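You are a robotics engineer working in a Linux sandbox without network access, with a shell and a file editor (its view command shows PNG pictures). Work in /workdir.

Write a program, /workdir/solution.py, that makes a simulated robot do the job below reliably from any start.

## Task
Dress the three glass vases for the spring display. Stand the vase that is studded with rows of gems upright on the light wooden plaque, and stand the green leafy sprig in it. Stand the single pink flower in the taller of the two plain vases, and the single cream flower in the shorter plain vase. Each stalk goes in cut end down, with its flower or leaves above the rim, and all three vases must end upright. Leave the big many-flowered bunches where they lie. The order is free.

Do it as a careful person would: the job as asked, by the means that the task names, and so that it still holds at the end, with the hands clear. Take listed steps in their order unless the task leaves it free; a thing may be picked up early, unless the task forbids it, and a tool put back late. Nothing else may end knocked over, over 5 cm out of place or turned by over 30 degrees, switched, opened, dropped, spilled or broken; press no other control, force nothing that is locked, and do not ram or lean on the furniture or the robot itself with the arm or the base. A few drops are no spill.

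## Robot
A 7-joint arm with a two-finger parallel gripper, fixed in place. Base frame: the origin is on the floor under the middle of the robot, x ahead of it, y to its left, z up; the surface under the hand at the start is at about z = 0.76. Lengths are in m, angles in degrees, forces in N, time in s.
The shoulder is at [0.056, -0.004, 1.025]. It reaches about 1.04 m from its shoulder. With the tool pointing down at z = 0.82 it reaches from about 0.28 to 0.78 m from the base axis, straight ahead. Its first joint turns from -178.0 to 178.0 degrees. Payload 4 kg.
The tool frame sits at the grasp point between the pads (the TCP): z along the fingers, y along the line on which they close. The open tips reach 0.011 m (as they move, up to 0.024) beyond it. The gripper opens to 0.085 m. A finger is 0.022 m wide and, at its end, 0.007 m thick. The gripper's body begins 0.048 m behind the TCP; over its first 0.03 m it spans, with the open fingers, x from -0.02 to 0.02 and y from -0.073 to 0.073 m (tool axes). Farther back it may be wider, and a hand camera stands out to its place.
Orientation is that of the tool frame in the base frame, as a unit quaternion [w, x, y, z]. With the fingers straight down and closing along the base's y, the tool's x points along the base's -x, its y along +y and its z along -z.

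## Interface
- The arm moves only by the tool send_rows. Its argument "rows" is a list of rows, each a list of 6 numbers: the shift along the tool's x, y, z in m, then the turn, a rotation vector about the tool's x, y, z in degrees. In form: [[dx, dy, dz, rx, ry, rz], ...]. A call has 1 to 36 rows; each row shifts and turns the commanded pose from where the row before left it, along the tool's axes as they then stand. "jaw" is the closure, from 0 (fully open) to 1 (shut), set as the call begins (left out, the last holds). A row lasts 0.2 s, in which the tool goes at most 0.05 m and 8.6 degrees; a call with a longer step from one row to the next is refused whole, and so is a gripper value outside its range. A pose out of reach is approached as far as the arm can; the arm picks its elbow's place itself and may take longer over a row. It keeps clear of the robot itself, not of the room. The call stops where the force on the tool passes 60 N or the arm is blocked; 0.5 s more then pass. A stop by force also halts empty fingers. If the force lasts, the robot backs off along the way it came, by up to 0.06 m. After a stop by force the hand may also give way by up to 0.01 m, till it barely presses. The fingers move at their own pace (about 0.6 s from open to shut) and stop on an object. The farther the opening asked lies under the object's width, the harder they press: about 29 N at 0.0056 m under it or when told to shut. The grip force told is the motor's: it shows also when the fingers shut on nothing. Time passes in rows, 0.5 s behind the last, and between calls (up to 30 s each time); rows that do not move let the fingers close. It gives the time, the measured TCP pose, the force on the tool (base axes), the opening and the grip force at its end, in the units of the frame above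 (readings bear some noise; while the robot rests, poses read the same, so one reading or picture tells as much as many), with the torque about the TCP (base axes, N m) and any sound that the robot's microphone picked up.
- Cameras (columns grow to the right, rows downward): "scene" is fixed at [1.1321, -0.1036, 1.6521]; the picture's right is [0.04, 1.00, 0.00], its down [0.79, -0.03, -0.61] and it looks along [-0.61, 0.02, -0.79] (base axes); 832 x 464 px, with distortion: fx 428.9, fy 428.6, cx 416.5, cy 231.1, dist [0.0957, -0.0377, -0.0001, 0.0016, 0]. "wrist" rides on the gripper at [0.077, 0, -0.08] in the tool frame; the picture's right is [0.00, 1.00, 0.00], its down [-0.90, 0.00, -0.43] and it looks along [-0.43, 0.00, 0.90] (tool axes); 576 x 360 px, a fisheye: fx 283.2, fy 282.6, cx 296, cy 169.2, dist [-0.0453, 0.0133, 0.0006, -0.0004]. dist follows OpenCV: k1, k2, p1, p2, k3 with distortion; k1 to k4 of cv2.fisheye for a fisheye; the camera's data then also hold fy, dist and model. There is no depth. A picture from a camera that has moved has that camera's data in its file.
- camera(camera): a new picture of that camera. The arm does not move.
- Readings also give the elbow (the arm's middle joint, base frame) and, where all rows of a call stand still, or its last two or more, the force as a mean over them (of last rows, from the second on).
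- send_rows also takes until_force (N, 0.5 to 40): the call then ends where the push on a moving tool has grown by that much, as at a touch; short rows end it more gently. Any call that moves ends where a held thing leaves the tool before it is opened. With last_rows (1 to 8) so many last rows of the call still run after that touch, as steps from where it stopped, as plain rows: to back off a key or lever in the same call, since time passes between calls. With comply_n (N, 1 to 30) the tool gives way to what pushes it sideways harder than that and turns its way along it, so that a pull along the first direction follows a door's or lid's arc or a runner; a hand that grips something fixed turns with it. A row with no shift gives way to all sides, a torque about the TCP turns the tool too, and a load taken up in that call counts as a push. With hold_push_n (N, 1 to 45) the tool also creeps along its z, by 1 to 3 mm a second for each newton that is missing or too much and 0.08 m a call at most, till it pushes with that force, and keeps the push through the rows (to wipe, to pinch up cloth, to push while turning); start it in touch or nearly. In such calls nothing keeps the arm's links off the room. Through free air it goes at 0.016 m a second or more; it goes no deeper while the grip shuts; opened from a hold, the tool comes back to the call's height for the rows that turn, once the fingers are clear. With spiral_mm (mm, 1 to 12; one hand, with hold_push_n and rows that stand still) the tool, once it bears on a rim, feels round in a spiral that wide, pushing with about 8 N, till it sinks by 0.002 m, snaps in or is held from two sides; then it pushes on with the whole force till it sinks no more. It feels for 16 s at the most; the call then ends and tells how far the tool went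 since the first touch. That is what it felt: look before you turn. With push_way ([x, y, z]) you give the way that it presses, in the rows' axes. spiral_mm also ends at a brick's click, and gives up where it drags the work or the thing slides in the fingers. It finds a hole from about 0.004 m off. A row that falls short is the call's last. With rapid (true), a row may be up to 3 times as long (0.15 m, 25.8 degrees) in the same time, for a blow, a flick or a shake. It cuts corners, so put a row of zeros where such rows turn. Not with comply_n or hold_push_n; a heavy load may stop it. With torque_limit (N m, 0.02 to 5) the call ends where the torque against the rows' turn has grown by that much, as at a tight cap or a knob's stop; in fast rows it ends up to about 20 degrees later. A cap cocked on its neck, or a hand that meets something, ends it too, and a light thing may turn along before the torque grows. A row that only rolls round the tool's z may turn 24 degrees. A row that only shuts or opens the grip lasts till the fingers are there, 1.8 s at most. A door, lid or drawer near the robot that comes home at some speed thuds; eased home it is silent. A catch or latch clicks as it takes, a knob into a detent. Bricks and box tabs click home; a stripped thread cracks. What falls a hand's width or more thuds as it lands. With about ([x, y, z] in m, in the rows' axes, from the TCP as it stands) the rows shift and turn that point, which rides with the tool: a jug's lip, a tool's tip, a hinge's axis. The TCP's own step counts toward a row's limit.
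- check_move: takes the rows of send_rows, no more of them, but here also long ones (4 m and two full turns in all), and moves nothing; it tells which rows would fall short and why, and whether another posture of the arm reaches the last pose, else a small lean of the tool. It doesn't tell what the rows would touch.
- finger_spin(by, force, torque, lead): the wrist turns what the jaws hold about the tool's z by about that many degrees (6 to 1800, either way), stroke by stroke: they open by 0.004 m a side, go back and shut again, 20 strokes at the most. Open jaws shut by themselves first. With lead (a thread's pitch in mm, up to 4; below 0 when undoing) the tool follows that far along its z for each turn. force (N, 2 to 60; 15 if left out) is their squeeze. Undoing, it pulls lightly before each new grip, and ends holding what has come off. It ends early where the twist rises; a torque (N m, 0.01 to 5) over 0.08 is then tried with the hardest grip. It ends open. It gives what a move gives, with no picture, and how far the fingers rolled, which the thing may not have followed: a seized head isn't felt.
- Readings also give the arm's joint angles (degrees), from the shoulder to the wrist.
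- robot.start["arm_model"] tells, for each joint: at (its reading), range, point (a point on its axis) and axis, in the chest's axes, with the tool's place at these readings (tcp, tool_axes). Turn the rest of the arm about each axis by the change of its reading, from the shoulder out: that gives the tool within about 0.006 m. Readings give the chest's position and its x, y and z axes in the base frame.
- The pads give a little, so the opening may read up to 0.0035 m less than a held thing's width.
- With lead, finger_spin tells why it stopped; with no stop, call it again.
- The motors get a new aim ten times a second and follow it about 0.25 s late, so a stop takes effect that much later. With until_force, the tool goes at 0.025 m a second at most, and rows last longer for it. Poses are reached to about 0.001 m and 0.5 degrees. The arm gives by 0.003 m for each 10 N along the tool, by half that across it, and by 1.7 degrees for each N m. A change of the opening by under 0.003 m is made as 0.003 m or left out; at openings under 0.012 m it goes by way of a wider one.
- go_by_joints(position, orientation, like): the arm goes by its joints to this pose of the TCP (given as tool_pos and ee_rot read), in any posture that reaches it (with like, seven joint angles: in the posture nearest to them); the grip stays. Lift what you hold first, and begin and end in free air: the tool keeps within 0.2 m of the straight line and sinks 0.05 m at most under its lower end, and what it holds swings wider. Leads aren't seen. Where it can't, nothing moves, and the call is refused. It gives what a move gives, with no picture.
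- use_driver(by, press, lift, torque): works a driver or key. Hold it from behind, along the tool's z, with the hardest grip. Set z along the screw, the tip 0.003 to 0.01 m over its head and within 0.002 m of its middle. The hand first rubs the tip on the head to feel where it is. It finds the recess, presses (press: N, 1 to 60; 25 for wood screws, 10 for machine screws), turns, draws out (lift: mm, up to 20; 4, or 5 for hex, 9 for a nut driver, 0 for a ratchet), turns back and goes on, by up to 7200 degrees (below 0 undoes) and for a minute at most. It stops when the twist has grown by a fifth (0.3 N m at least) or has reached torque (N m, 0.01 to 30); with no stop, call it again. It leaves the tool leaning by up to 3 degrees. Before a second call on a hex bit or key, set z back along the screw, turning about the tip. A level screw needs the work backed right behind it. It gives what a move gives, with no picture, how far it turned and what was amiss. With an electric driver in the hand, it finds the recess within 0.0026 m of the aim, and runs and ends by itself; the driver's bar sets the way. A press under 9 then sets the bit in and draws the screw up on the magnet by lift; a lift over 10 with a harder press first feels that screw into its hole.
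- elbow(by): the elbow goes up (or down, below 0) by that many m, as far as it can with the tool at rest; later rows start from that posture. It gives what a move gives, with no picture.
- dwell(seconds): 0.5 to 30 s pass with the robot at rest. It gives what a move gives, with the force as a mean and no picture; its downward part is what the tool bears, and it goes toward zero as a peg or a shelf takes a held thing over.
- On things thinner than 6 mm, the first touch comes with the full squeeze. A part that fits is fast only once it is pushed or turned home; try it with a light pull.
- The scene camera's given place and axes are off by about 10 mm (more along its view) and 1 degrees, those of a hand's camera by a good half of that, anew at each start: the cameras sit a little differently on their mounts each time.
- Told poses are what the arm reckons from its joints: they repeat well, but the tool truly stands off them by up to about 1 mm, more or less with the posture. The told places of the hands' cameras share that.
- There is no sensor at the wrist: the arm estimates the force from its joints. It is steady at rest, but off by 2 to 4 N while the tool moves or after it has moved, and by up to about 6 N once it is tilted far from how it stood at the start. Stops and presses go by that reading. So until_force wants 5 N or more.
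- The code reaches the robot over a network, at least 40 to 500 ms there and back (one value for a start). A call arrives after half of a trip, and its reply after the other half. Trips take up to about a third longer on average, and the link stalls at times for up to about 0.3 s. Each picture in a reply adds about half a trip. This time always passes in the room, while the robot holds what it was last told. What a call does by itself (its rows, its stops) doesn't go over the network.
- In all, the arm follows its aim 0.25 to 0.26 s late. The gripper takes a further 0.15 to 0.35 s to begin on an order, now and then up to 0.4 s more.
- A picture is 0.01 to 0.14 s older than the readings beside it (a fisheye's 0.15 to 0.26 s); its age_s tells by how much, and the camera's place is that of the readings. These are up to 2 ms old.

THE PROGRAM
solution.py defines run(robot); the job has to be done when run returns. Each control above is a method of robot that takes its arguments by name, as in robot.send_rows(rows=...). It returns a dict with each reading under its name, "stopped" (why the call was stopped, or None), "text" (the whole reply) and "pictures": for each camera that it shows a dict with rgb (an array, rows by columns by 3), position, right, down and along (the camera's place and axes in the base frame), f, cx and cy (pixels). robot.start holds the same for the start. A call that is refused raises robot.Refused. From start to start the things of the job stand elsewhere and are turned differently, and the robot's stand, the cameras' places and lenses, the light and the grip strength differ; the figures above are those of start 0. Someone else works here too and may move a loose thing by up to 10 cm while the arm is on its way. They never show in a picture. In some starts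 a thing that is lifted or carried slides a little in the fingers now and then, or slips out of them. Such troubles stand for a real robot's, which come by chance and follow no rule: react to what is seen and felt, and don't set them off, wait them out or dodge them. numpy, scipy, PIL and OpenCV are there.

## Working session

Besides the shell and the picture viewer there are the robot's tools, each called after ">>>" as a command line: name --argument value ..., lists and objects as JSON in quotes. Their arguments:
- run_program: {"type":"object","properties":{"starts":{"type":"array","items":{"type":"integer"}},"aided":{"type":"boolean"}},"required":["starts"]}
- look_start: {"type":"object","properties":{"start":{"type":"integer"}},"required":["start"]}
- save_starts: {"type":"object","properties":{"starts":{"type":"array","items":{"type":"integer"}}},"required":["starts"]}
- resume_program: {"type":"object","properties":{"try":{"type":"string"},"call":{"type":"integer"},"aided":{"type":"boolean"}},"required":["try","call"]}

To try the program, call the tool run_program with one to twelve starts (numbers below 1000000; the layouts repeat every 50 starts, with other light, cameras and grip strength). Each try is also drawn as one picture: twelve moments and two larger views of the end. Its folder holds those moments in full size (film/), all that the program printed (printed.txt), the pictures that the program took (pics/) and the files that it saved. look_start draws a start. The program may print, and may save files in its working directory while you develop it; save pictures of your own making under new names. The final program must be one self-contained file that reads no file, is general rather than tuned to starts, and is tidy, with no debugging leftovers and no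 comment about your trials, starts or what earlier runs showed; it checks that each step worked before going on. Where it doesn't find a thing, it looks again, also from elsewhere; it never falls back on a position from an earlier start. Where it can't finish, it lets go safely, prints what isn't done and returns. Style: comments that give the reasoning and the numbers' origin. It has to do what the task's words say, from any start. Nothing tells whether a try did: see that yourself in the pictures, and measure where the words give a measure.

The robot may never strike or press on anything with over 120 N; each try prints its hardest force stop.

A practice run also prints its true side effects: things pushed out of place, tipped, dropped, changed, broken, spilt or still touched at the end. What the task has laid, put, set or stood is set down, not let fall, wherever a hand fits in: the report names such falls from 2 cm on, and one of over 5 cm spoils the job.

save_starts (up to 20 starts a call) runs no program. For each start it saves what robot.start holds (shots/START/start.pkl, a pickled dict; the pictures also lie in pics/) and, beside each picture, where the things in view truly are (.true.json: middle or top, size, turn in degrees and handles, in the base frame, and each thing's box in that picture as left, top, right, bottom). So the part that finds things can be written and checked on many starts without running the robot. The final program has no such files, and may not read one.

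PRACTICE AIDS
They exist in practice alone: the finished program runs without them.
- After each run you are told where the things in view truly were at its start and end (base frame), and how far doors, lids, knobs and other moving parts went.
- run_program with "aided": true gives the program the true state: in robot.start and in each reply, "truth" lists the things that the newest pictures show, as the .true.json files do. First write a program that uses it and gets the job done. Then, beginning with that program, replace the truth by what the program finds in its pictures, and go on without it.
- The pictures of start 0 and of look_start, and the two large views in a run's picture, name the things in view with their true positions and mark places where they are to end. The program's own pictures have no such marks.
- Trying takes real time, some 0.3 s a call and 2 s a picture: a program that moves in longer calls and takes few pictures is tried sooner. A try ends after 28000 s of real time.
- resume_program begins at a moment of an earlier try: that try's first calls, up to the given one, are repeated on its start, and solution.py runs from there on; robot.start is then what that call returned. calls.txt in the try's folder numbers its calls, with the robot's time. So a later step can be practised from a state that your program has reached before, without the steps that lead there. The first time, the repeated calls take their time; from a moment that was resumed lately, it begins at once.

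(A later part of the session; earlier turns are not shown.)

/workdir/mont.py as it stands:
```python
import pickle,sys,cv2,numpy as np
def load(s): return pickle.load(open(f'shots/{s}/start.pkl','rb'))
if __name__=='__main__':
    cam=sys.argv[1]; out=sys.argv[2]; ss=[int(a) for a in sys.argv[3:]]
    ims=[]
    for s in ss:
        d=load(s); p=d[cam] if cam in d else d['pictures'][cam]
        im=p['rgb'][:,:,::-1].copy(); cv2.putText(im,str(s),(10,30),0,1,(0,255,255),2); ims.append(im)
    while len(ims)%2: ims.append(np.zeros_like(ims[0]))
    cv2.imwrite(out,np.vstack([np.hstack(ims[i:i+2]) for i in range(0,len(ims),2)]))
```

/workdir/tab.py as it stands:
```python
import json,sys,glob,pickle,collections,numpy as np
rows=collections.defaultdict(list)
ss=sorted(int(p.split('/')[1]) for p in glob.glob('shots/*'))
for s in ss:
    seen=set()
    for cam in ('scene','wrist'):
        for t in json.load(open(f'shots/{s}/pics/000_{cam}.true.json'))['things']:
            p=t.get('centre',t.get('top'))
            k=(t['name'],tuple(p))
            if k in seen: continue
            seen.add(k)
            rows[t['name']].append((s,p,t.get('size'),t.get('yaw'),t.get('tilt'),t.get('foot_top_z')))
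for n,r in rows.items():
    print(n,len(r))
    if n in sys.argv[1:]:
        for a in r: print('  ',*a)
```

```bash
cd /workdir; python3 tab.py "jewelled vase" "wooden plaque" "tall vase" "green sprig" "short vase" "medium vase" "magnolia stem" "table tripod" | awk '($1+0>=20 || $1 !~ /^[0-9]/)' | cut -c1-75; python3 tab.py "medium vase" | tail -12; python3 - <<'E'
import cv2,numpy as np
from mont import load
im=load(8)['pictures']['scene']['rgb'][:,:,::-1]
cv2.imwrite('v/a.png',cv2.resize(im,None,fx=2,fy=2,interpolation=cv2.INTER_CUBIC))
E
```

```text
jewelled vase 40
   20 [0.227, 0.297, 0.852] [0.088, 0.088, 0.185] 123.0 0 [0.76, 0.945]
   21 [0.366, 0.257, 0.852] [0.088, 0.088, 0.185] -63.0 0 [0.76, 0.945]
   22 [0.353, 0.043, 0.852] [0.088, 0.088, 0.185] -27.0 0 [0.76, 0.945]
   23 [0.379, 0.366, 0.852] [0.088, 0.088, 0.185] -121.0 0 [0.76, 0.945]
   24 [0.351, -0.048, 0.852] [0.088, 0.088, 0.185] 134.0 0 [0.76, 0.945]
   25 [0.313, 0.029, 0.852] [0.088, 0.088, 0.185] 116.0 0 [0.76, 0.945]
   26 [0.373, 0.377, 0.852] [0.088, 0.088, 0.185] -101.0 0 [0.76, 0.945]
   27 [0.359, 0.039, 0.852] [0.088, 0.088, 0.185] 172.0 0 [0.76, 0.945]
   28 [0.358, 0.415, 0.852] [0.088, 0.088, 0.185] 65.0 0 [0.76, 0.945]
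   29 [0.259, 0.241, 0.852] [0.088, 0.088, 0.185] -46.0 0 [0.76, 0.945]
   30 [0.449, -0.011, 0.852] [0.088, 0.088, 0.185] 101.0 0 [0.76, 0.945]
   31 [0.234, 0.367, 0.852] [0.088, 0.088, 0.185] -22.0 0 [0.76, 0.945]
   32 [0.245, 0.308, 0.852] [0.088, 0.088, 0.185] -168.0 0 [0.76, 0.945]
   33 [0.304, 0.264, 0.852] [0.088, 0.088, 0.185] -17.0 0 [0.76, 0.945]
   34 [0.307, 0.003, 0.852] [0.088, 0.088, 0.185] 35.0 0 [0.76, 0.945]
   35 [0.48, 0.296, 0.852] [0.088, 0.088, 0.185] 124.0 0 [0.76, 0.945]
   36 [0.526, 0.223, 0.852] [0.088, 0.088, 0.185] -94.0 0 [0.76, 0.945]
   37 [0.349, 0.371, 0.852] [0.088, 0.088, 0.185] -23.0 0 [0.76, 0.945]
   38 [0.387, 0.364, 0.852] [0.088, 0.088, 0.185] 171.0 0 [0.76, 0.945]
   39 [0.441, 0.037, 0.852] [0.088, 0.088, 0.185] -48.0 0 [0.76, 0.945]
wooden plaque 40
   20 [0.336, 0.415, 0.767] [0.16, 0.1, 0.014] -161.0 0 [0.76, 0.774]
   21 [0.484, 0.142, 0.767] [0.16, 0.1, 0.014] 10.0 0 [0.76, 0.774]
   22 [0.48, -0.028, 0.767] [0.16, 0.1, 0.014] -88.0 0 [0.76, 0.774]
   23 [0.424, 0.159, 0.767] [0.16, 0.1, 0.014] -96.0 0 [0.76, 0.774]
   24 [0.31, -0.241, 0.767] [0.16, 0.1, 0.014] -175.0 0 [0.76, 0.774]
   25 [0.475, -0.167, 0.767] [0.16, 0.1, 0.014] -116.0 0 [0.76, 0.774]
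   26 [0.424, 0.083, 0.767] [0.16, 0.1, 0.014] -19.0 0 [0.76, 0.774]
   27 [0.459, -0.196, 0.767] [0.16, 0.1, 0.014] -129.0 0 [0.76, 0.774]
   28 [0.576, 0.21, 0.767] [0.16, 0.1, 0.014] 82.0 0 [0.76, 0.774]
   29 [0.444, 0.246, 0.767] [0.16, 0.1, 0.014] -141.0 0 [0.76, 0.774]
   30 [0.483, -0.218, 0.767] [0.16, 0.1, 0.014] 109.0 0 [0.76, 0.774]
   31 [0.387, 0.239, 0.767] [0.16, 0.1, 0.014] -40.0 0 [0.76, 0.774]
   32 [0.539, 0.193, 0.767] [0.16, 0.1, 0.014] 30.0 0 [0.76, 0.774]
   33 [0.369, 0.056, 0.767] [0.16, 0.1, 0.014] -149.0 0 [0.76, 0.774]
   34 [0.344, -0.211, 0.767] [0.16, 0.1, 0.014] 24.0 0 [0.76, 0.774]
   35 [0.365, 0.212, 0.767] [0.16, 0.1, 0.014] 139.0 0 [0.76, 0.774]
   36 [0.378, 0.118, 0.767] [0.16, 0.1, 0.014] 144.0 0 [0.76, 0.774]
   37 [0.511, 0.219, 0.767] [0.16, 0.1, 0.014] -4.0 0 [0.76, 0.774]
   38 [0.517, 0.23, 0.767] [0.16, 0.1, 0.014] 147.0 0 [0.76, 0.774]
   39 [0.484, -0.224, 0.767] [0.16, 0.1, 0.014] -46.0 0 [0.76, 0.774]
magnolia stem 80
   20 [0.169, 0.584, 0.781] [0.099, 0.095, 0.33] 133.0 83 [0.692, 0.87]
   20 [0.642, 0.143, 0.787] [0.096, 0.096, 0.331] -118.0 83 [0.717, 0.858]
   21 [0.276, 0.549, 0.781] [0.099, 0.095, 0.33] 134.0 83 [0.692, 0.87]
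   21 [0.748, 0.108, 0.787] [0.096, 0.096, 0.331] -118.0 83 [0.717, 0.858]
   22 [0.483, 0.193, 0.781] [0.099, 0.095, 0.33] 88.0 83 [0.692, 0.87]
   22 [0.505, -0.453, 0.787] [0.096, 0.096, 0.331] -163.0 83 [0.717, 0.858]
   23 [0.205, 0.548, 0.781] [0.099, 0.095, 0.33] 134.0 83 [0.692, 0.87]
   23 [0.677, 0.108, 0.787] [0.096, 0.096, 0.331] -118.0 83 [0.717, 0.858]
   24 [0.619, -0.064, 0.781] [0.099, 0.095, 0.33] 43.0 83 [0.692, 0.87]
   24 [0.178, -0.536, 0.787] [0.096, 0.096, 0.331] 152.0 83 [0.717, 0.858]
   25 [0.483, 0.293, 0.781] [0.099, 0.095, 0.33] 88.0 83 [0.692, 0.87]
   25 [0.505, -0.353, 0.787] [0.096, 0.096, 0.331] -163.0 83 [0.717, 0.858]
   26 [0.24, 0.513, 0.781] [0.099, 0.095, 0.33] 133.0 83 [0.692, 0.87]
   26 [0.713, 0.073, 0.787] [0.096, 0.096, 0.331] -118.0 83 [0.717, 0.858]
   27 [0.483, 0.243, 0.781] [0.099, 0.095, 0.33] 88.0 83 [0.692, 0.87]
   27 [0.505, -0.403, 0.787] [0.096, 0.096, 0.331] -163.0 83 [0.717, 0.858]
   28 [0.276, 0.548, 0.781] [0.099, 0.095, 0.33] 133.0 83 [0.692, 0.87]
   28 [0.748, 0.108, 0.787] [0.096, 0.096, 0.331] -118.0 83 [0.717, 0.858]
   29 [0.205, 0.548, 0.781] [0.099, 0.095, 0.33] 134.0 83 [0.692, 0.87]
   29 [0.677, 0.108, 0.787] [0.096, 0.096, 0.331] -118.0 83 [0.717, 0.858]
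   30 [0.483, 0.193, 0.781] [0.099, 0.095, 0.33] 88.0 83 [0.692, 0.87]
   30 [0.505, -0.453, 0.787] [0.096, 0.096, 0.331] -163.0 83 [0.717, 0.858]
   31 [0.205, 0.619, 0.781] [0.099, 0.095, 0.33] 133.0 83 [0.692, 0.87]
   31 [0.677, 0.179, 0.787] [0.096, 0.096, 0.331] -118.0 83 [0.717, 0.858]
   32 [0.205, 0.548, 0.781] [0.099, 0.095, 0.33] 133.0 83 [0.692, 0.87]
   32 [0.677, 0.108, 0.787] [0.096, 0.096, 0.331] -118.0 83 [0.717, 0.858]
   33 [0.483, 0.493, 0.781] [0.099, 0.095, 0.33] 88.0 83 [0.692, 0.87]
   33 [0.505, -0.153, 0.787] [0.096, 0.096, 0.331] -163.0 83 [0.717, 0.858]
   34 [0.483, 0.243, 0.781] [0.099, 0.095, 0.33] 88.0 83 [0.692, 0.87]
   34 [0.505, -0.403, 0.787] [0.096, 0.096, 0.331] -163.0 83 [0.717, 0.858]
   35 [0.24, 0.513, 0.781] [0.099, 0.095, 0.33] 133.0 83 [0.692, 0.87]
   35 [0.713, 0.073, 0.787] [0.096, 0.096, 0.331] -118.0 83 [0.717, 0.858]
   36 [0.205, 0.548, 0.781] [0.099, 0.095, 0.33] 134.0 83 [0.692, 0.87]
   36 [0.677, 0.108, 0.787] [0.096, 0.096, 0.331] -118.0 83 [0.717, 0.858]
   37 [0.205, 0.548, 0.781] [0.099, 0.095, 0.33] 133.0 83 [0.692, 0.87]
   37 [0.678, 0.108, 0.787] [0.096, 0.096, 0.331] -118.0 83 [0.717, 0.858]
   38 [0.205, 0.548, 0.781] [0.099, 0.095, 0.33] 133.0 83 [0.692, 0.87]
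   38 [0.677, 0.108, 0.787] [0.096, 0.096, 0.331] -118.0 83 [0.717, 0.858]
   39 [0.483, 0.193, 0.781] [0.099, 0.095, 0.33] 88.0 83 [0.692, 0.87]
   39 [0.505, -0.453, 0.787] [0.096, 0.096, 0.331] -163.0 83 [0.717, 0.858]
tall vase 45
   21 [0.608, 0.538, 0.777] [0.058, 0.058] 155.0 None None
   21 [0.608, 0.538, 0.873] [0.084, 0.084, 0.225] 155.0 0 [0.761, 0.986]
   22 [0.737, -0.114, 0.777] [0.058, 0.058] -11.0 None None
   22 [0.737, -0.114, 0.873] [0.084, 0.084, 0.225] -11.0 0 [0.761, 0.986]
   23 [0.767, 0.48, 0.777] [0.058, 0.058] 106.0 None None
   24 [0.538, -0.459, 0.777] [0.058, 0.058] 7.0 None None
   24 [0.538, -0.459, 0.873] [0.084, 0.084, 0.225] 7.0 0 [0.761, 0.986]
   25 [0.783, -0.157, 0.777] [0.058, 0.058] -10.0 None None
   26 [0.564, 0.44, 0.777] [0.058, 0.058] -58.0 None None
   26 [0.564, 0.44, 0.873] [0.084, 0.084, 0.225] -58.0 0 [0.761, 0.986]
   28 [0.619, 0.522, 0.873] [0.084, 0.084, 0.225] -100.0 0 [0.761, 0.986]
   29 [0.47, 0.538, 0.777] [0.058, 0.058] -141.0 None None
   30 [0.892, -0.119, 0.777] [0.058, 0.058] 15.0 None None
   31 [0.742, 0.57, 0.777] [0.058, 0.058] 17.0 None None
   32 [0.614, 0.501, 0.777] [0.058, 0.058] 160.0 None None
   33 [0.859, 0.175, 0.873] [0.084, 0.084, 0.225] -157.0 0 [0.761, 0.986]
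   34 [0.806, -0.125, 0.777] [0.058, 0.058] -75.0 None None
   35 [0.693, 0.482, 0.777] [0.058, 0.058] 30.0 None None
   36 [0.59, 0.49, 0.777] [0.058, 0.058] 48.0 None None
   36 [0.59, 0.49, 0.873] [0.084, 0.084, 0.225] 48.0 0 [0.761, 0.986]
   37 [0.485, 0.505, 0.777] [0.058, 0.058] -3.0 None None
   38 [0.698, 0.514, 0.777] [0.058, 0.058] -32.0 None None
   39 [0.72, -0.143, 0.873] [0.084, 0.084, 0.225] 128.0 0 [0.761, 0.986]
green sprig 40
   20 [0.544, -0.049, 0.781] [0.338, 0.099, 0.045] -45.0 0 [0.759, 0.804]
   21 [0.805, -0.186, 0.781] [0.338, 0.099, 0.045] -69.0 0 [0.759, 0.804]
   22 [0.3, -0.52, 0.781] [0.338, 0.099, 0.045] -90.0 0 [0.759, 0.804]
   23 [0.75, -0.181, 0.781] [0.338, 0.099, 0.045] -61.0 0 [0.759, 0.804]
   24 [-0.014, -0.438, 0.781] [0.338, 0.099, 0.045] -135.0 0 [0.759, 0.804]
   25 [0.3, -0.42, 0.781] [0.338, 0.099, 0.045] -90.0 0 [0.759, 0.804]
   26 [0.615, -0.12, 0.781] [0.338, 0.099, 0.045] -45.0 0 [0.759, 0.804]
   27 [0.3, -0.47, 0.781] [0.338, 0.099, 0.045] -90.0 0 [0.759, 0.804]
   28 [0.651, -0.085, 0.781] [0.338, 0.099, 0.045] -45.0 0 [0.759, 0.804]
   29 [0.58, -0.085, 0.781] [0.338, 0.099, 0.045] -45.0 0 [0.759, 0.804]
   30 [0.3, -0.52, 0.781] [0.338, 0.099, 0.045] -90.0 0 [0.759, 0.804]
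   31 [0.58, -0.014, 0.781] [0.338, 0.099, 0.045] -45.0 0 [0.759, 0.804]
   32 [0.58, -0.085, 0.781] [0.338, 0.099, 0.045] -45.0 0 [0.759, 0.804]
   33 [0.3, -0.22, 0.781] [0.338, 0.099, 0.045] -90.0 0 [0.759, 0.804]
   34 [0.3, -0.47, 0.781] [0.338, 0.099, 0.045] -90.0 0 [0.759, 0.804]
   35 [0.615, -0.12, 0.781] [0.338, 0.099, 0.045] -45.0 0 [0.759, 0.804]
   36 [0.58, -0.085, 0.781] [0.338, 0.099, 0.045] -45.0 0 [0.759, 0.804]
   37 [0.58, -0.085, 0.781] [0.338, 0.099, 0.045] -45.0 0 [0.759, 0.804]
   38 [0.726, -0.208, 0.781] [0.338, 0.099, 0.045] -53.0 0 [0.759, 0.804]
   39 [0.3, -0.52, 0.781] [0.338, 0.099, 0.045] -90.0 0 [0.759, 0.804]
gem vase 21
tripod leg 82
table tripod 30
   21 [0.693, 0.318, 0.827] [0.034, 0.034, 0.058] 53.0 0 [0.798, 0.856]
   22 [0.614, -0.266, 0.827] [0.034, 0.034, 0.058] 8.0 0 [0.798, 0.856]
   24 [0.388, -0.481, 0.827] [0.034, 0.034, 0.058] -37.0 0 [0.798, 0.856]
   26 [0.658, 0.282, 0.827] [0.034, 0.034, 0.058] 53.0 0 [0.798, 0.856]
   28 [0.693, 0.317, 0.827] [0.034, 0.034, 0.058] 53.0 0 [0.798, 0.856]
   30 [0.614, -0.266, 0.827] [0.034, 0.034, 0.058] 8.0 0 [0.798, 0.856]
   31 [0.622, 0.388, 0.827] [0.034, 0.034, 0.058] 53.0 0 [0.798, 0.856]
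   32 [0.622, 0.318, 0.827] [0.034, 0.034, 0.058] 53.0 0 [0.798, 0.856]
   33 [0.614, 0.034, 0.827] [0.034, 0.034, 0.058] 8.0 0 [0.798, 0.856]
   34 [0.614, -0.216, 0.827] [0.034, 0.034, 0.058] 8.0 0 [0.798, 0.856]
   36 [0.622, 0.318, 0.827] [0.034, 0.034, 0.058] 53.0 0 [0.798, 0.856]
   37 [0.622, 0.317, 0.827] [0.034, 0.034, 0.058] 53.0 0 [0.798, 0.856]
   38 [0.622, 0.318, 0.827] [0.034, 0.034, 0.058] 53.0 0 [0.798, 0.856]
   39 [0.614, -0.266, 0.827] [0.034, 0.034, 0.058] 8.0 0 [0.798, 0.856]
rhinestone pack 1
border sticker pack 1
short vase 28
   20 [0.544, 0.478, 0.777] [0.058, 0.058] -53.0 None None
   21 [0.568, 0.714, 0.777] [0.058, 0.058] -109.0 None None
   22 [0.867, -0.125, 0.777] [0.058, 0.058] 7.0 None None
   23 [0.522, 0.548, 0.777] [0.058, 0.058] 138.0 None None
   25 [0.836, 0.167, 0.777] [0.058, 0.058] 178.0 None None
   26 [0.742, 0.486, 0.777] [0.058, 0.058] -46.0 None None
   27 [0.813, -0.033, 0.777] [0.058, 0.058] 94.0 None None
   28 [0.542, 0.694, 0.777] [0.058, 0.058] -34.0 None None
   31 [0.484, 0.657, 0.777] [0.058, 0.058] 173.0 None None
   35 [0.599, 0.592, 0.777] [0.058, 0.058] -64.0 None None
   36 [0.494, 0.646, 0.777] [0.058, 0.058] -62.0 None None
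   37 [0.684, 0.52, 0.777] [0.058, 0.058] 141.0 None None
   38 [0.5, 0.718, 0.777] [0.058, 0.058] 87.0 None None
   39 [0.812, 0.137, 0.777] [0.058, 0.058] -174.0 None None
polishing cloth 7
medium vase 9
   20 [0.544, 0.478, 0.856] [0.084, 0.084, 0.19] -53.0 0 [0.761, 0.951]
   30 [0.756, 0.112, 0.856] [0.084, 0.084, 0.19] -90.0 0 [0.761, 0.951]
   31 [0.484, 0.657, 0.856] [0.084, 0.084, 0.19] 173.0 0 [0.761, 0.951]
   33 [0.678, 0.148, 0.856] [0.084, 0.084, 0.19] 154.0 0 [0.761, 0.951]
short vase 28
polishing cloth 7
medium vase 9
   7 [0.598, 0.576, 0.856] [0.084, 0.084, 0.19] 57.0 0 [0.761, 0.951]
   8 [0.482, 0.521, 0.856] [0.084, 0.084, 0.19] -134.0 0 [0.761, 0.951]
   14 [0.74, 0.139, 0.856] [0.084, 0.084, 0.19] -46.0 0 [0.761, 0.951]
   15 [0.785, 0.111, 0.856] [0.084, 0.084, 0.19] -6.0 0 [0.761, 0.951]
   17 [0.489, 0.543, 0.856] [0.084, 0.084, 0.19] -79.0 0 [0.761, 0.951]
   20 [0.544, 0.478, 0.856] [0.084, 0.084, 0.19] -53.0 0 [0.761, 0.951]
   30 [0.756, 0.112, 0.856] [0.084, 0.084, 0.19] -90.0 0 [0.761, 0.951]
   31 [0.484, 0.657, 0.856] [0.084, 0.084, 0.19] 173.0 0 [0.761, 0.951]
   33 [0.678, 0.148, 0.856] [0.084, 0.084, 0.19] 154.0 0 [0.761, 0.951]
```

View /workdir/v/a.png

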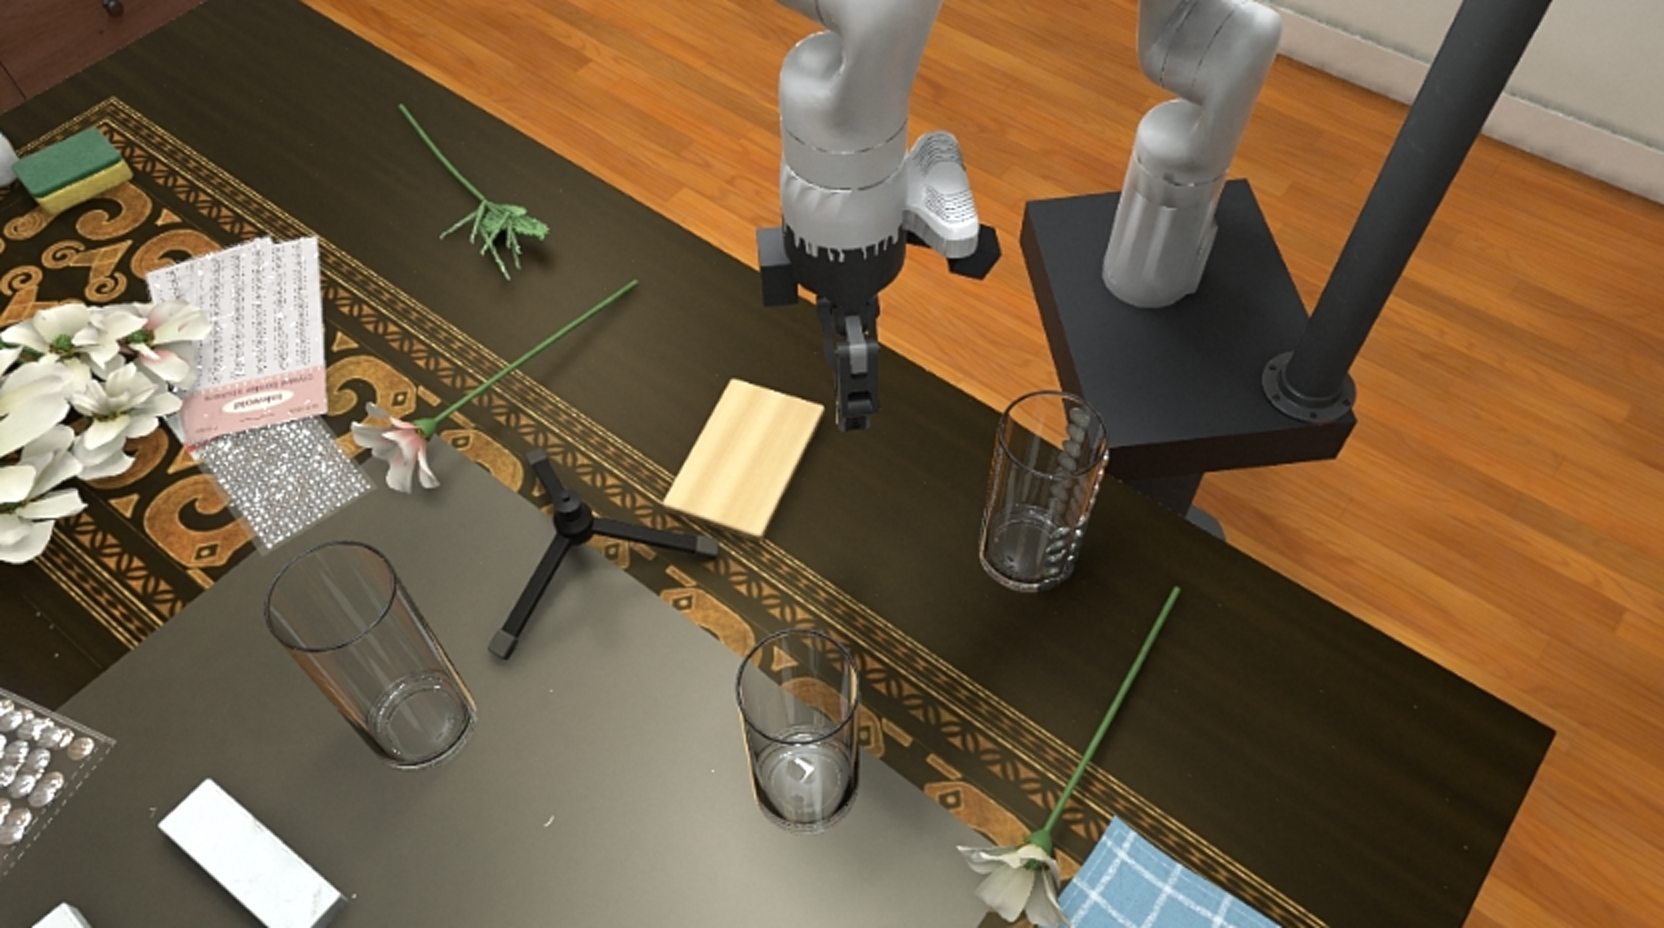

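```bash
cd /workdir; mkdir -p parts; cat > solution.py <<'E'
import numpy as np, pickle, os, time
from scipy.spatial.transform import Rotation as Rot
def pose(r):
    w,x,y,z=r['ee_rot']; return np.array(r['tool_pos']),Rot.from_quat([x,y,z,w]).as_matrix()
def down(az,pitch=0):
    return Rot.from_euler('z',az,degrees=True).as_matrix()@Rot.from_euler('y',-pitch,degrees=True).as_matrix()@np.diag([-1.,1,-1])
def rows_to(p0,R0,p1,R1,step=0.045,ang=8):
    rv=Rot.from_matrix(R0.T@R1).as_rotvec(degrees=True)
    n=int(max(1,np.ceil(np.linalg.norm(p1-p0)/step),np.ceil(np.linalg.norm(rv)/ang)))
    rows=[];R=R0
    for i in range(n):
        rows.append([*(R.T@(p1-p0)/n),*(rv/n)]); R=R@Rot.from_rotvec(rv/n,degrees=True).as_matrix()
    return [[float(v) for v in r] for r in rows]
def run(robot):
    print(os.getcwd(),os.listdir('.'),[a for a in dir(robot) if not a.startswith('_')])
    r=robot.start; log=[r]
    def go(p,R):
        nonlocal r
        rows=rows_to(*pose(r),np.array(p),R)
        t=time.time()
        r=robot.send_rows(rows=rows)
        p2,R2=pose(r)
        print('go',len(rows),np.round(p2-p,4),np.round(Rot.from_matrix(R.T@R2).as_rotvec(degrees=True),2),r['joint angles'],r['clock'],r['stopped'],list(r['pictures']),round(time.time()-t,1))
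    def pic(c):
        t=time.time(); x=robot.camera(camera=c); log.append(x); print('pic',x['clock'],x['tool_pos'],round(time.time()-t,1))
    p,R=pose(r)
    go([p[0],p[1],1.2],R); print(r['text']); print({k:v for k,v in r.items() if k not in('text','pictures','truth')})
    pl=[t for t in robot.start['truth'] if t['name']=='wooden plaque'][0]['centre']
    a0=np.degrees(np.arctan2(pl[1],pl[0]))
    for da in (-50,-25,0,25,50):
        a=a0+da
        go([0.45*np.cos(np.radians(a)),0.45*np.sin(np.radians(a)),1.17],down(a))
        pic('wrist')
    pic('scene')
    x=robot.check_move(rows=[[0,0,0.1,0,0,0],[-0.6,0,0,0,0,0]]); print(x)
    w=Rot.from_matrix(down(a0,80)).as_quat()
    r=robot.go_by_joints(position=[0.65*np.cos(np.radians(a0)),0.65*np.sin(np.radians(a0)),1.25],orientation=[w[3],w[0],w[1],w[2]]); print(r['text'])
    pic('wrist');pic('scene')
    for da in (40,80,0,-40,-80):
        go([0.65*np.cos(np.radians(a0)),0.65*np.sin(np.radians(a0)),1.25],down(a0+da,80))
        if abs(da)==80: pic('scene')
    pickle.dump(log,open('log.pkl','wb'))
E
```

```text
(no output)
```

>>> run_program --starts '[0]' --aided true

```text
start 0: the program crashed; ended at 4 s after 3 calls; force stops 0; side effects: none; picture: runs/003_start0/film.png
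truly, at the start (base frame, m): jewelled vase middle [0.344, 0.109, 0.852], turned 21.0 degrees; wooden plaque middle [0.49, -0.026, 0.767], turned 70.0 degrees; magnolia stem middle [0.483, 0.293, 0.781], turned 88.0 degrees; magnolia stem middle [0.505, -0.353, 0.787], turned -163.0 degrees; tall vase top [0.842, -0.155, 0.777], turned 62.0 degrees; green sprig middle [0.3, -0.42, 0.781], turned -90.0 degrees; gem vase top [0.346, 0.108, 0.776], turned 21.0 degrees; tripod leg middle [0.587, -0.232, 0.786], turned to -0.0 degrees (shut 0.0, open 62.0); table tripod middle [0.614, -0.166, 0.827], turned 8.0 degrees; tripod leg middle [0.571, -0.109, 0.786], turned to -0.0 degrees (shut 0.0, open 62.0); tripod leg middle [0.686, -0.156, 0.786], turned to -0.0 degrees (shut 0.0, open 62.0); rhinestone pack middle [0.717, -0.48, 0.762], turned -101.0 degrees; border sticker pack middle [0.631, -0.609, 0.765], turned -126.0 degrees
truly, at the end (base frame, m): jewelled vase middle [0.344, 0.109, 0.852], turned 21.0 degrees; wooden plaque middle [0.49, -0.026, 0.767], turned 70.0 degrees; magnolia stem middle [0.483, 0.293, 0.781], turned 88.0 degrees; short vase top [0.859, -0.003, 0.777], turned 160.0 degrees; magnolia stem middle [0.505, -0.353, 0.787], turned -163.0 degrees; tall vase top [0.842, -0.155, 0.777], turned 62.0 degrees; green sprig middle [0.3, -0.42, 0.781], turned -90.0 degrees; gem vase top [0.346, 0.108, 0.776], turned 21.0 degrees
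truly, parts that move: tripod leg turns from 0 (shut) to 62 (open) degrees: -0 at the start, -0 to -0 on the way, -0 at the end; tripod leg turns from 0 (shut) to 62 (open) degrees: -0 at the start, -0 to -0 on the way, -0 at the end; tripod leg turns from 0 (shut) to 62 (open) degrees: -0 at the start, -0 to -0 on the way, -0 at the end
/workdir/runs/003_start0 ['.link', 'solution.py', 'printed.txt', 'pics'] ['Refused', 'start']
go 5 [-0.0002  0.      0.0004] [0.11 0.   0.  ] [-40.9, 24.5, 6.2, 46.5, -2.7, 109.0, -134.2] 1.6 None [] 0.4
clock: 1.6
tool_pos: [0.4016, -0.3274, 1.2004]
ee_rot: [0.0, -0.002, 1.0, -0.001]
contact_force: [-0.4, -1.6, 0.7]
wrist_torque: [0.14, -0.12, -0.13]
gripper_width: 0.0852
gripper_force: 0.0
joint angles: [-40.9, 24.5, 6.2, 46.5, -2.7, 109.0, -134.2]
elbow: [0.189, -0.1191, 1.4071]
joints allow a turn about the tool's z of: [40.0, -330.0]
chest position: [0.0, 0.0, 1.0248]
chest axes: [[1.0, 0.0, 0.0], [0.0, 1.0, 0.0], [0.0, 0.0, 1.0]]
{'stopped': None, 'clock': 1.6, 'tool_pos': [0.4016, -0.3274, 1.2004], 'ee_rot': [0.0, -0.002, 1.0, -0.001], 'contact_force': [-0.4, -1.6, 0.7], 'wrist_torque': [0.14, -0.12, -0.13], 'gripper_width': 0.0852, 'gripper_force': 0.0, 'joint angles': [-40.9, 24.5, 6.2, 46.5, -2.7, 109.0, -134.2], 'elbow': [0.189, -0.1191, 1.4071], "joints allow a turn about the tool's z of": [40.0, -330.0], 'chest position': [0.0, 0.0, 1.0248], 'chest axes': [[1.0, 0.0, 0.0], [0.0, 1.0, 0.0], [0.0, 0.0, 1.0]]}
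go 7 [ 0.0003  0.001  -0.0008] [-0.15 -0.05  0.2 ] [-48.3, 14.3, 16.6, 67.6, -4.3, 98.5, -169.5] 3.8 None [] 0.6
Traceback (most recent call last):
  File "solution.py", line 33, in run
    pic('wrist')
    ~~~^^^^^^^^^
  File "solution.py", line 25, in pic
    t=time.time(); x=robot.camera(camera=c); log.append(x); print('pic',x['clock'],x['tool_pos'],round(time.time()-t,1))
                                                                        ~^^^^^^^^^
KeyError: 'clock'
```

```bash
cd /workdir; sed -i "s/log.append(x); print('pic',x\['clock'\],x\['tool_pos'\],round(time.time()-t,1))/log.append((r,x)); print('pic',list(x),x['text'][:200],round(time.time()-t,1))/" solution.py
```

```text
(no output)
```

>>> run_program --starts '[0]' --aided true

```text
start 0: the program ran to its end; ended at 33 s after 23 calls; force stops 0; side effects: none; picture: runs/004_start0/film.png
truly, at the start (base frame, m): jewelled vase middle [0.344, 0.109, 0.852], turned 21.0 degrees; wooden plaque middle [0.49, -0.026, 0.767], turned 70.0 degrees; magnolia stem middle [0.483, 0.293, 0.781], turned 88.0 degrees; magnolia stem middle [0.505, -0.353, 0.787], turned -163.0 degrees; tall vase top [0.842, -0.155, 0.777], turned 62.0 degrees; green sprig middle [0.3, -0.42, 0.781], turned -90.0 degrees; gem vase top [0.346, 0.108, 0.776], turned 21.0 degrees; tripod leg middle [0.587, -0.232, 0.786], turned to -0.0 degrees (shut 0.0, open 62.0); table tripod middle [0.614, -0.166, 0.827], turned 8.0 degrees; tripod leg middle [0.571, -0.109, 0.786], turned to -0.0 degrees (shut 0.0, open 62.0); tripod leg middle [0.686, -0.156, 0.786], turned to -0.0 degrees (shut 0.0, open 62.0); rhinestone pack middle [0.717, -0.48, 0.762], turned -101.0 degrees; border sticker pack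 middle [0.631, -0.609, 0.765], turned -126.0 degrees
truly, at the end (base frame, m): jewelled vase middle [0.344, 0.109, 0.852], turned 21.0 degrees; wooden plaque middle [0.49, -0.026, 0.767], turned 70.0 degrees; magnolia stem middle [0.483, 0.293, 0.781], turned 88.0 degrees; magnolia stem middle [0.505, -0.353, 0.787], turned -163.0 degrees; green sprig middle [0.3, -0.42, 0.781], turned -90.0 degrees
truly, parts that move: tripod leg turns from 0 (shut) to 62 (open) degrees: -0 at the start, -0 to -0 on the way, -0 at the end; tripod leg turns from 0 (shut) to 62 (open) degrees: -0 at the start, -0 to -0 on the way, -0 at the end; tripod leg turns from 0 (shut) to 62 (open) degrees: -0 at the start, -0 to -0 on the way, -0 at the end; tripod leg turns from 0 (shut) to 62 (open) degrees: -0 at the start, -0 to -0 on the way, -0 at the end
opped': None, 'text': 'would fall short: row 2 (row 2: joint 6, 7 at its end (1 is at the shoulder); short by 0.37 m and 0.0 degrees; no clear posture reaches the last pose from here)', 'would fall short': 'row 2 (row 2: joint 6, 7 at its end (1 is at the shoulder); short by 0.37 m and 0.0 degrees; no clear posture reaches the last pose from here)', 'truth': [{'name': 'jewelled vase', 'centre': [0.344, 0.109, 0.852], 'size': [0.088, 0.088, 0.185], 'yaw': 21.0, 'tilt': 0, 'foot_top_z': [0.76, 0.945]}, {'name': 'wooden plaque', 'centre': [0.49, -0.026, 0.767], 'size': [0.16, 0.1, 0.014], 'yaw': 70.0, 'tilt': 0, 'foot_top_z': [0.76, 0.774]}, {'name': 'magnolia stem', 'centre': [0.483, 0.293, 0.781], 'size': [0.099, 0.095, 0.33], 'yaw': 88.0, 'tilt': 83, 'foot_top_z': [0.692, 0.87]}, {'name': 'short vase', 'top': [0.859, -0.003, 0.777], 'size': [0.058, 0.058], 'yaw': 160.0}, {'name': 'magnolia stem', 'centre': [0.505, -0.353, 0.787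], 'size': [0.096, 0.096, 0.331], 'yaw': -163.0, 'tilt': 83, 'foot_top_z': [0.717, 0.858]}, {'name': 'tall vase', 'top': [0.842, -0.155, 0.777], 'size': [0.058, 0.058], 'yaw': 62.0}, {'name': 'green sprig', 'centre': [0.3, -0.42, 0.781], 'size': [0.338, 0.099, 0.045], 'yaw': -90.0, 'tilt': 0, 'foot_top_z': [0.759, 0.804]}], 'pictures': {}}
clock: 21.3
tool_pos: [0.6495, -0.035, 1.2502]
ee_rot: [0.643, 0.019, 0.765, -0.014]
contact_force: [-0.5, -1.3, -0.5]
wrist_torque: [0.29, -0.1, -0.03]
gripper_width: 0.0852
gripper_force: 0.0
joint angles: [86.8, -11.2, 82.3, 117.8, -27.5, -19.9, -144.3]
elbow: [0.067, -0.0759, 1.439]
chest position: [0.0, 0.0, 1.0248]
chest axes: [[1.0, 0.0, 0.0], [0.0, 1.0, 0.0], [0.0, 0.0, 1.0]]
pic ['stopped', 'text', 'taken', 'truth', 'pictures'] taken 0.8
pic ['stopped', 'text', 'taken', 'truth', 'pictures'] taken 0.6
go 5 [-0.0002  0.0005  0.0002] [ 0.12  0.29 -0.06] [96.9, -51.8, 80.9, 98.4, -4.3, 21.5, -123.4] 23.5 None [] 0.5
go 6 [ 0.0004 -0.001   0.0006] [ 0.33 -0.2  -0.05] [124.0, -67.8, 82.3, 48.6, 0.3, 84.3, -111.4] 25.4 None [] 0.5
pic ['stopped', 'text', 'taken', 'truth', 'pictures'] taken 0.7
go 10 [-0.0003  0.0009 -0.0007] [-0.2   0.23  0.12] [86.0, -10.5, 81.9, 117.8, -27.2, -19.5, -145.2] 28.8 None [] 0.7
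go 6 [-0.0002 -0.0004 -0.0001] [-0.01 -0.43  0.15] [70.8, 24.9, 65.3, 99.3, -107.4, -42.3, -107.5] 31.0 None [] 0.6
go 5 [0.0001 0.0001 0.    ] [-0.16  0.24 -0.2 ] [44.8, 51.2, 55.1, 48.8, -140.1, -90.3, -85.4] 32.7 None [] 0.6
pic ['stopped', 'text', 'taken', 'truth', 'pictures'] taken 0.6
```

```bash
cd /workdir; ls runs/004_start0 runs/004_start0/pics runs/004_start0/film; grep -E "^go" runs/004_start0/printed.txt | head -6; cat runs/004_start0/calls.txt | head -8; cat > mm.py <<'E'
import sys,cv2,numpy as np
def mm(ims,out,cols=2,scale=1.0):
    ims=[cv2.imread(i) if isinstance(i,str) else i for i in ims]
    ims=[cv2.resize(i,None,fx=scale,fy=scale,interpolation=cv2.INTER_CUBIC if scale>1 else cv2.INTER_AREA) for i in ims]
    ims=[cv2.cvtColor(i,cv2.COLOR_GRAY2BGR) if i.ndim==2 else i for i in ims]
    h=max(i.shape[0] for i in ims); w=max(i.shape[1] for i in ims)
    ims=[cv2.copyMakeBorder(i,0,h-i.shape[0],0,w-i.shape[1],0) for i in ims]
    while len(ims)%cols: ims.append(np.zeros_like(ims[0]))
    cv2.imwrite(out,np.vstack([np.hstack(ims[i:i+cols]) for i in range(0,len(ims),cols)]))
if __name__=='__main__':
    mm(sys.argv[4:],sys.argv[1],int(sys.argv[2]),float(sys.argv[3]))
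E
python3 mm.py v/a.png 2 1.4 $(ls runs/004_start0/pics/*wrist.png | tail -6); python3 mm.py v/b.png 2 1 $(ls runs/004_start0/pics/*scene.png | tail -4)
```

```text
runs/004_start0:
calls.txt
film
film.png
log.pkl
pics
printed.txt
solution.py

runs/004_start0/film:
00_0s.png
01_6s.png
02_12s.png
03_12s.png
04_14s.png
05_21s.png
06_22s.png
07_26s.png
08_31s.png
09_31s.png
10_33s.png
11_33s.png

runs/004_start0/pics:
000_scene.json
000_scene.png
000_wrist.json
000_wrist.png
003_wrist.json
003_wrist.png
006_wrist.json
006_wrist.png
008_wrist.json
008_wrist.png
011_wrist.json
011_wrist.png
013_wrist.json
013_wrist.png
014_scene.json
014_scene.png
018_wrist.json
018_wrist.png
019_scene.json
019_scene.png
022_scene.json
022_scene.png
027_scene.json
027_scene.png
go 5 [-0.0002  0.      0.0004] [0.11 0.   0.  ] [-40.9, 24.5, 6.2, 46.5, -2.7, 109.0, -134.2] 1.6 None [] 0.4
go 7 [ 0.0003  0.001  -0.0008] [-0.15 -0.05  0.2 ] [-48.3, 14.3, 16.6, 67.6, -4.3, 98.5, -169.5] 3.8 None [] 0.5
go 5 [-0.0008 -0.0006 -0.0002] [-0.03  0.36  0.09] [-28.1, 12.0, 5.8, 70.2, -1.2, 98.3, -174.5] 6.5 None [] 0.6
go 5 [-0.0009  0.0002  0.0006] [ 0.23 -0.01 -0.29] [11.9, 10.6, 20.1, 72.3, -3.5, 97.8, -175.4] 8.6 None [] 0.5
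go 5 [0.0002 0.0001 0.0001] [-0.09 -0.13  0.06] [51.8, 12.1, 36.0, 71.9, -7.3, 98.1, -175.5] 11.6 None [] 0.6
go 5 [-0.0002 -0.      0.0001] [0.11 0.05 0.04] [82.3, 15.5, 42.6, 68.8, -10.4, 99.5, -175.7] 13.6 None [] 0.4
1 1.6 s send_rows
2 3.8 s send_rows
3 3.9 s camera
4 6.5 s send_rows
5 6.7 s camera
6 8.6 s send_rows
7 8.7 s camera
8 11.6 s send_rows
```

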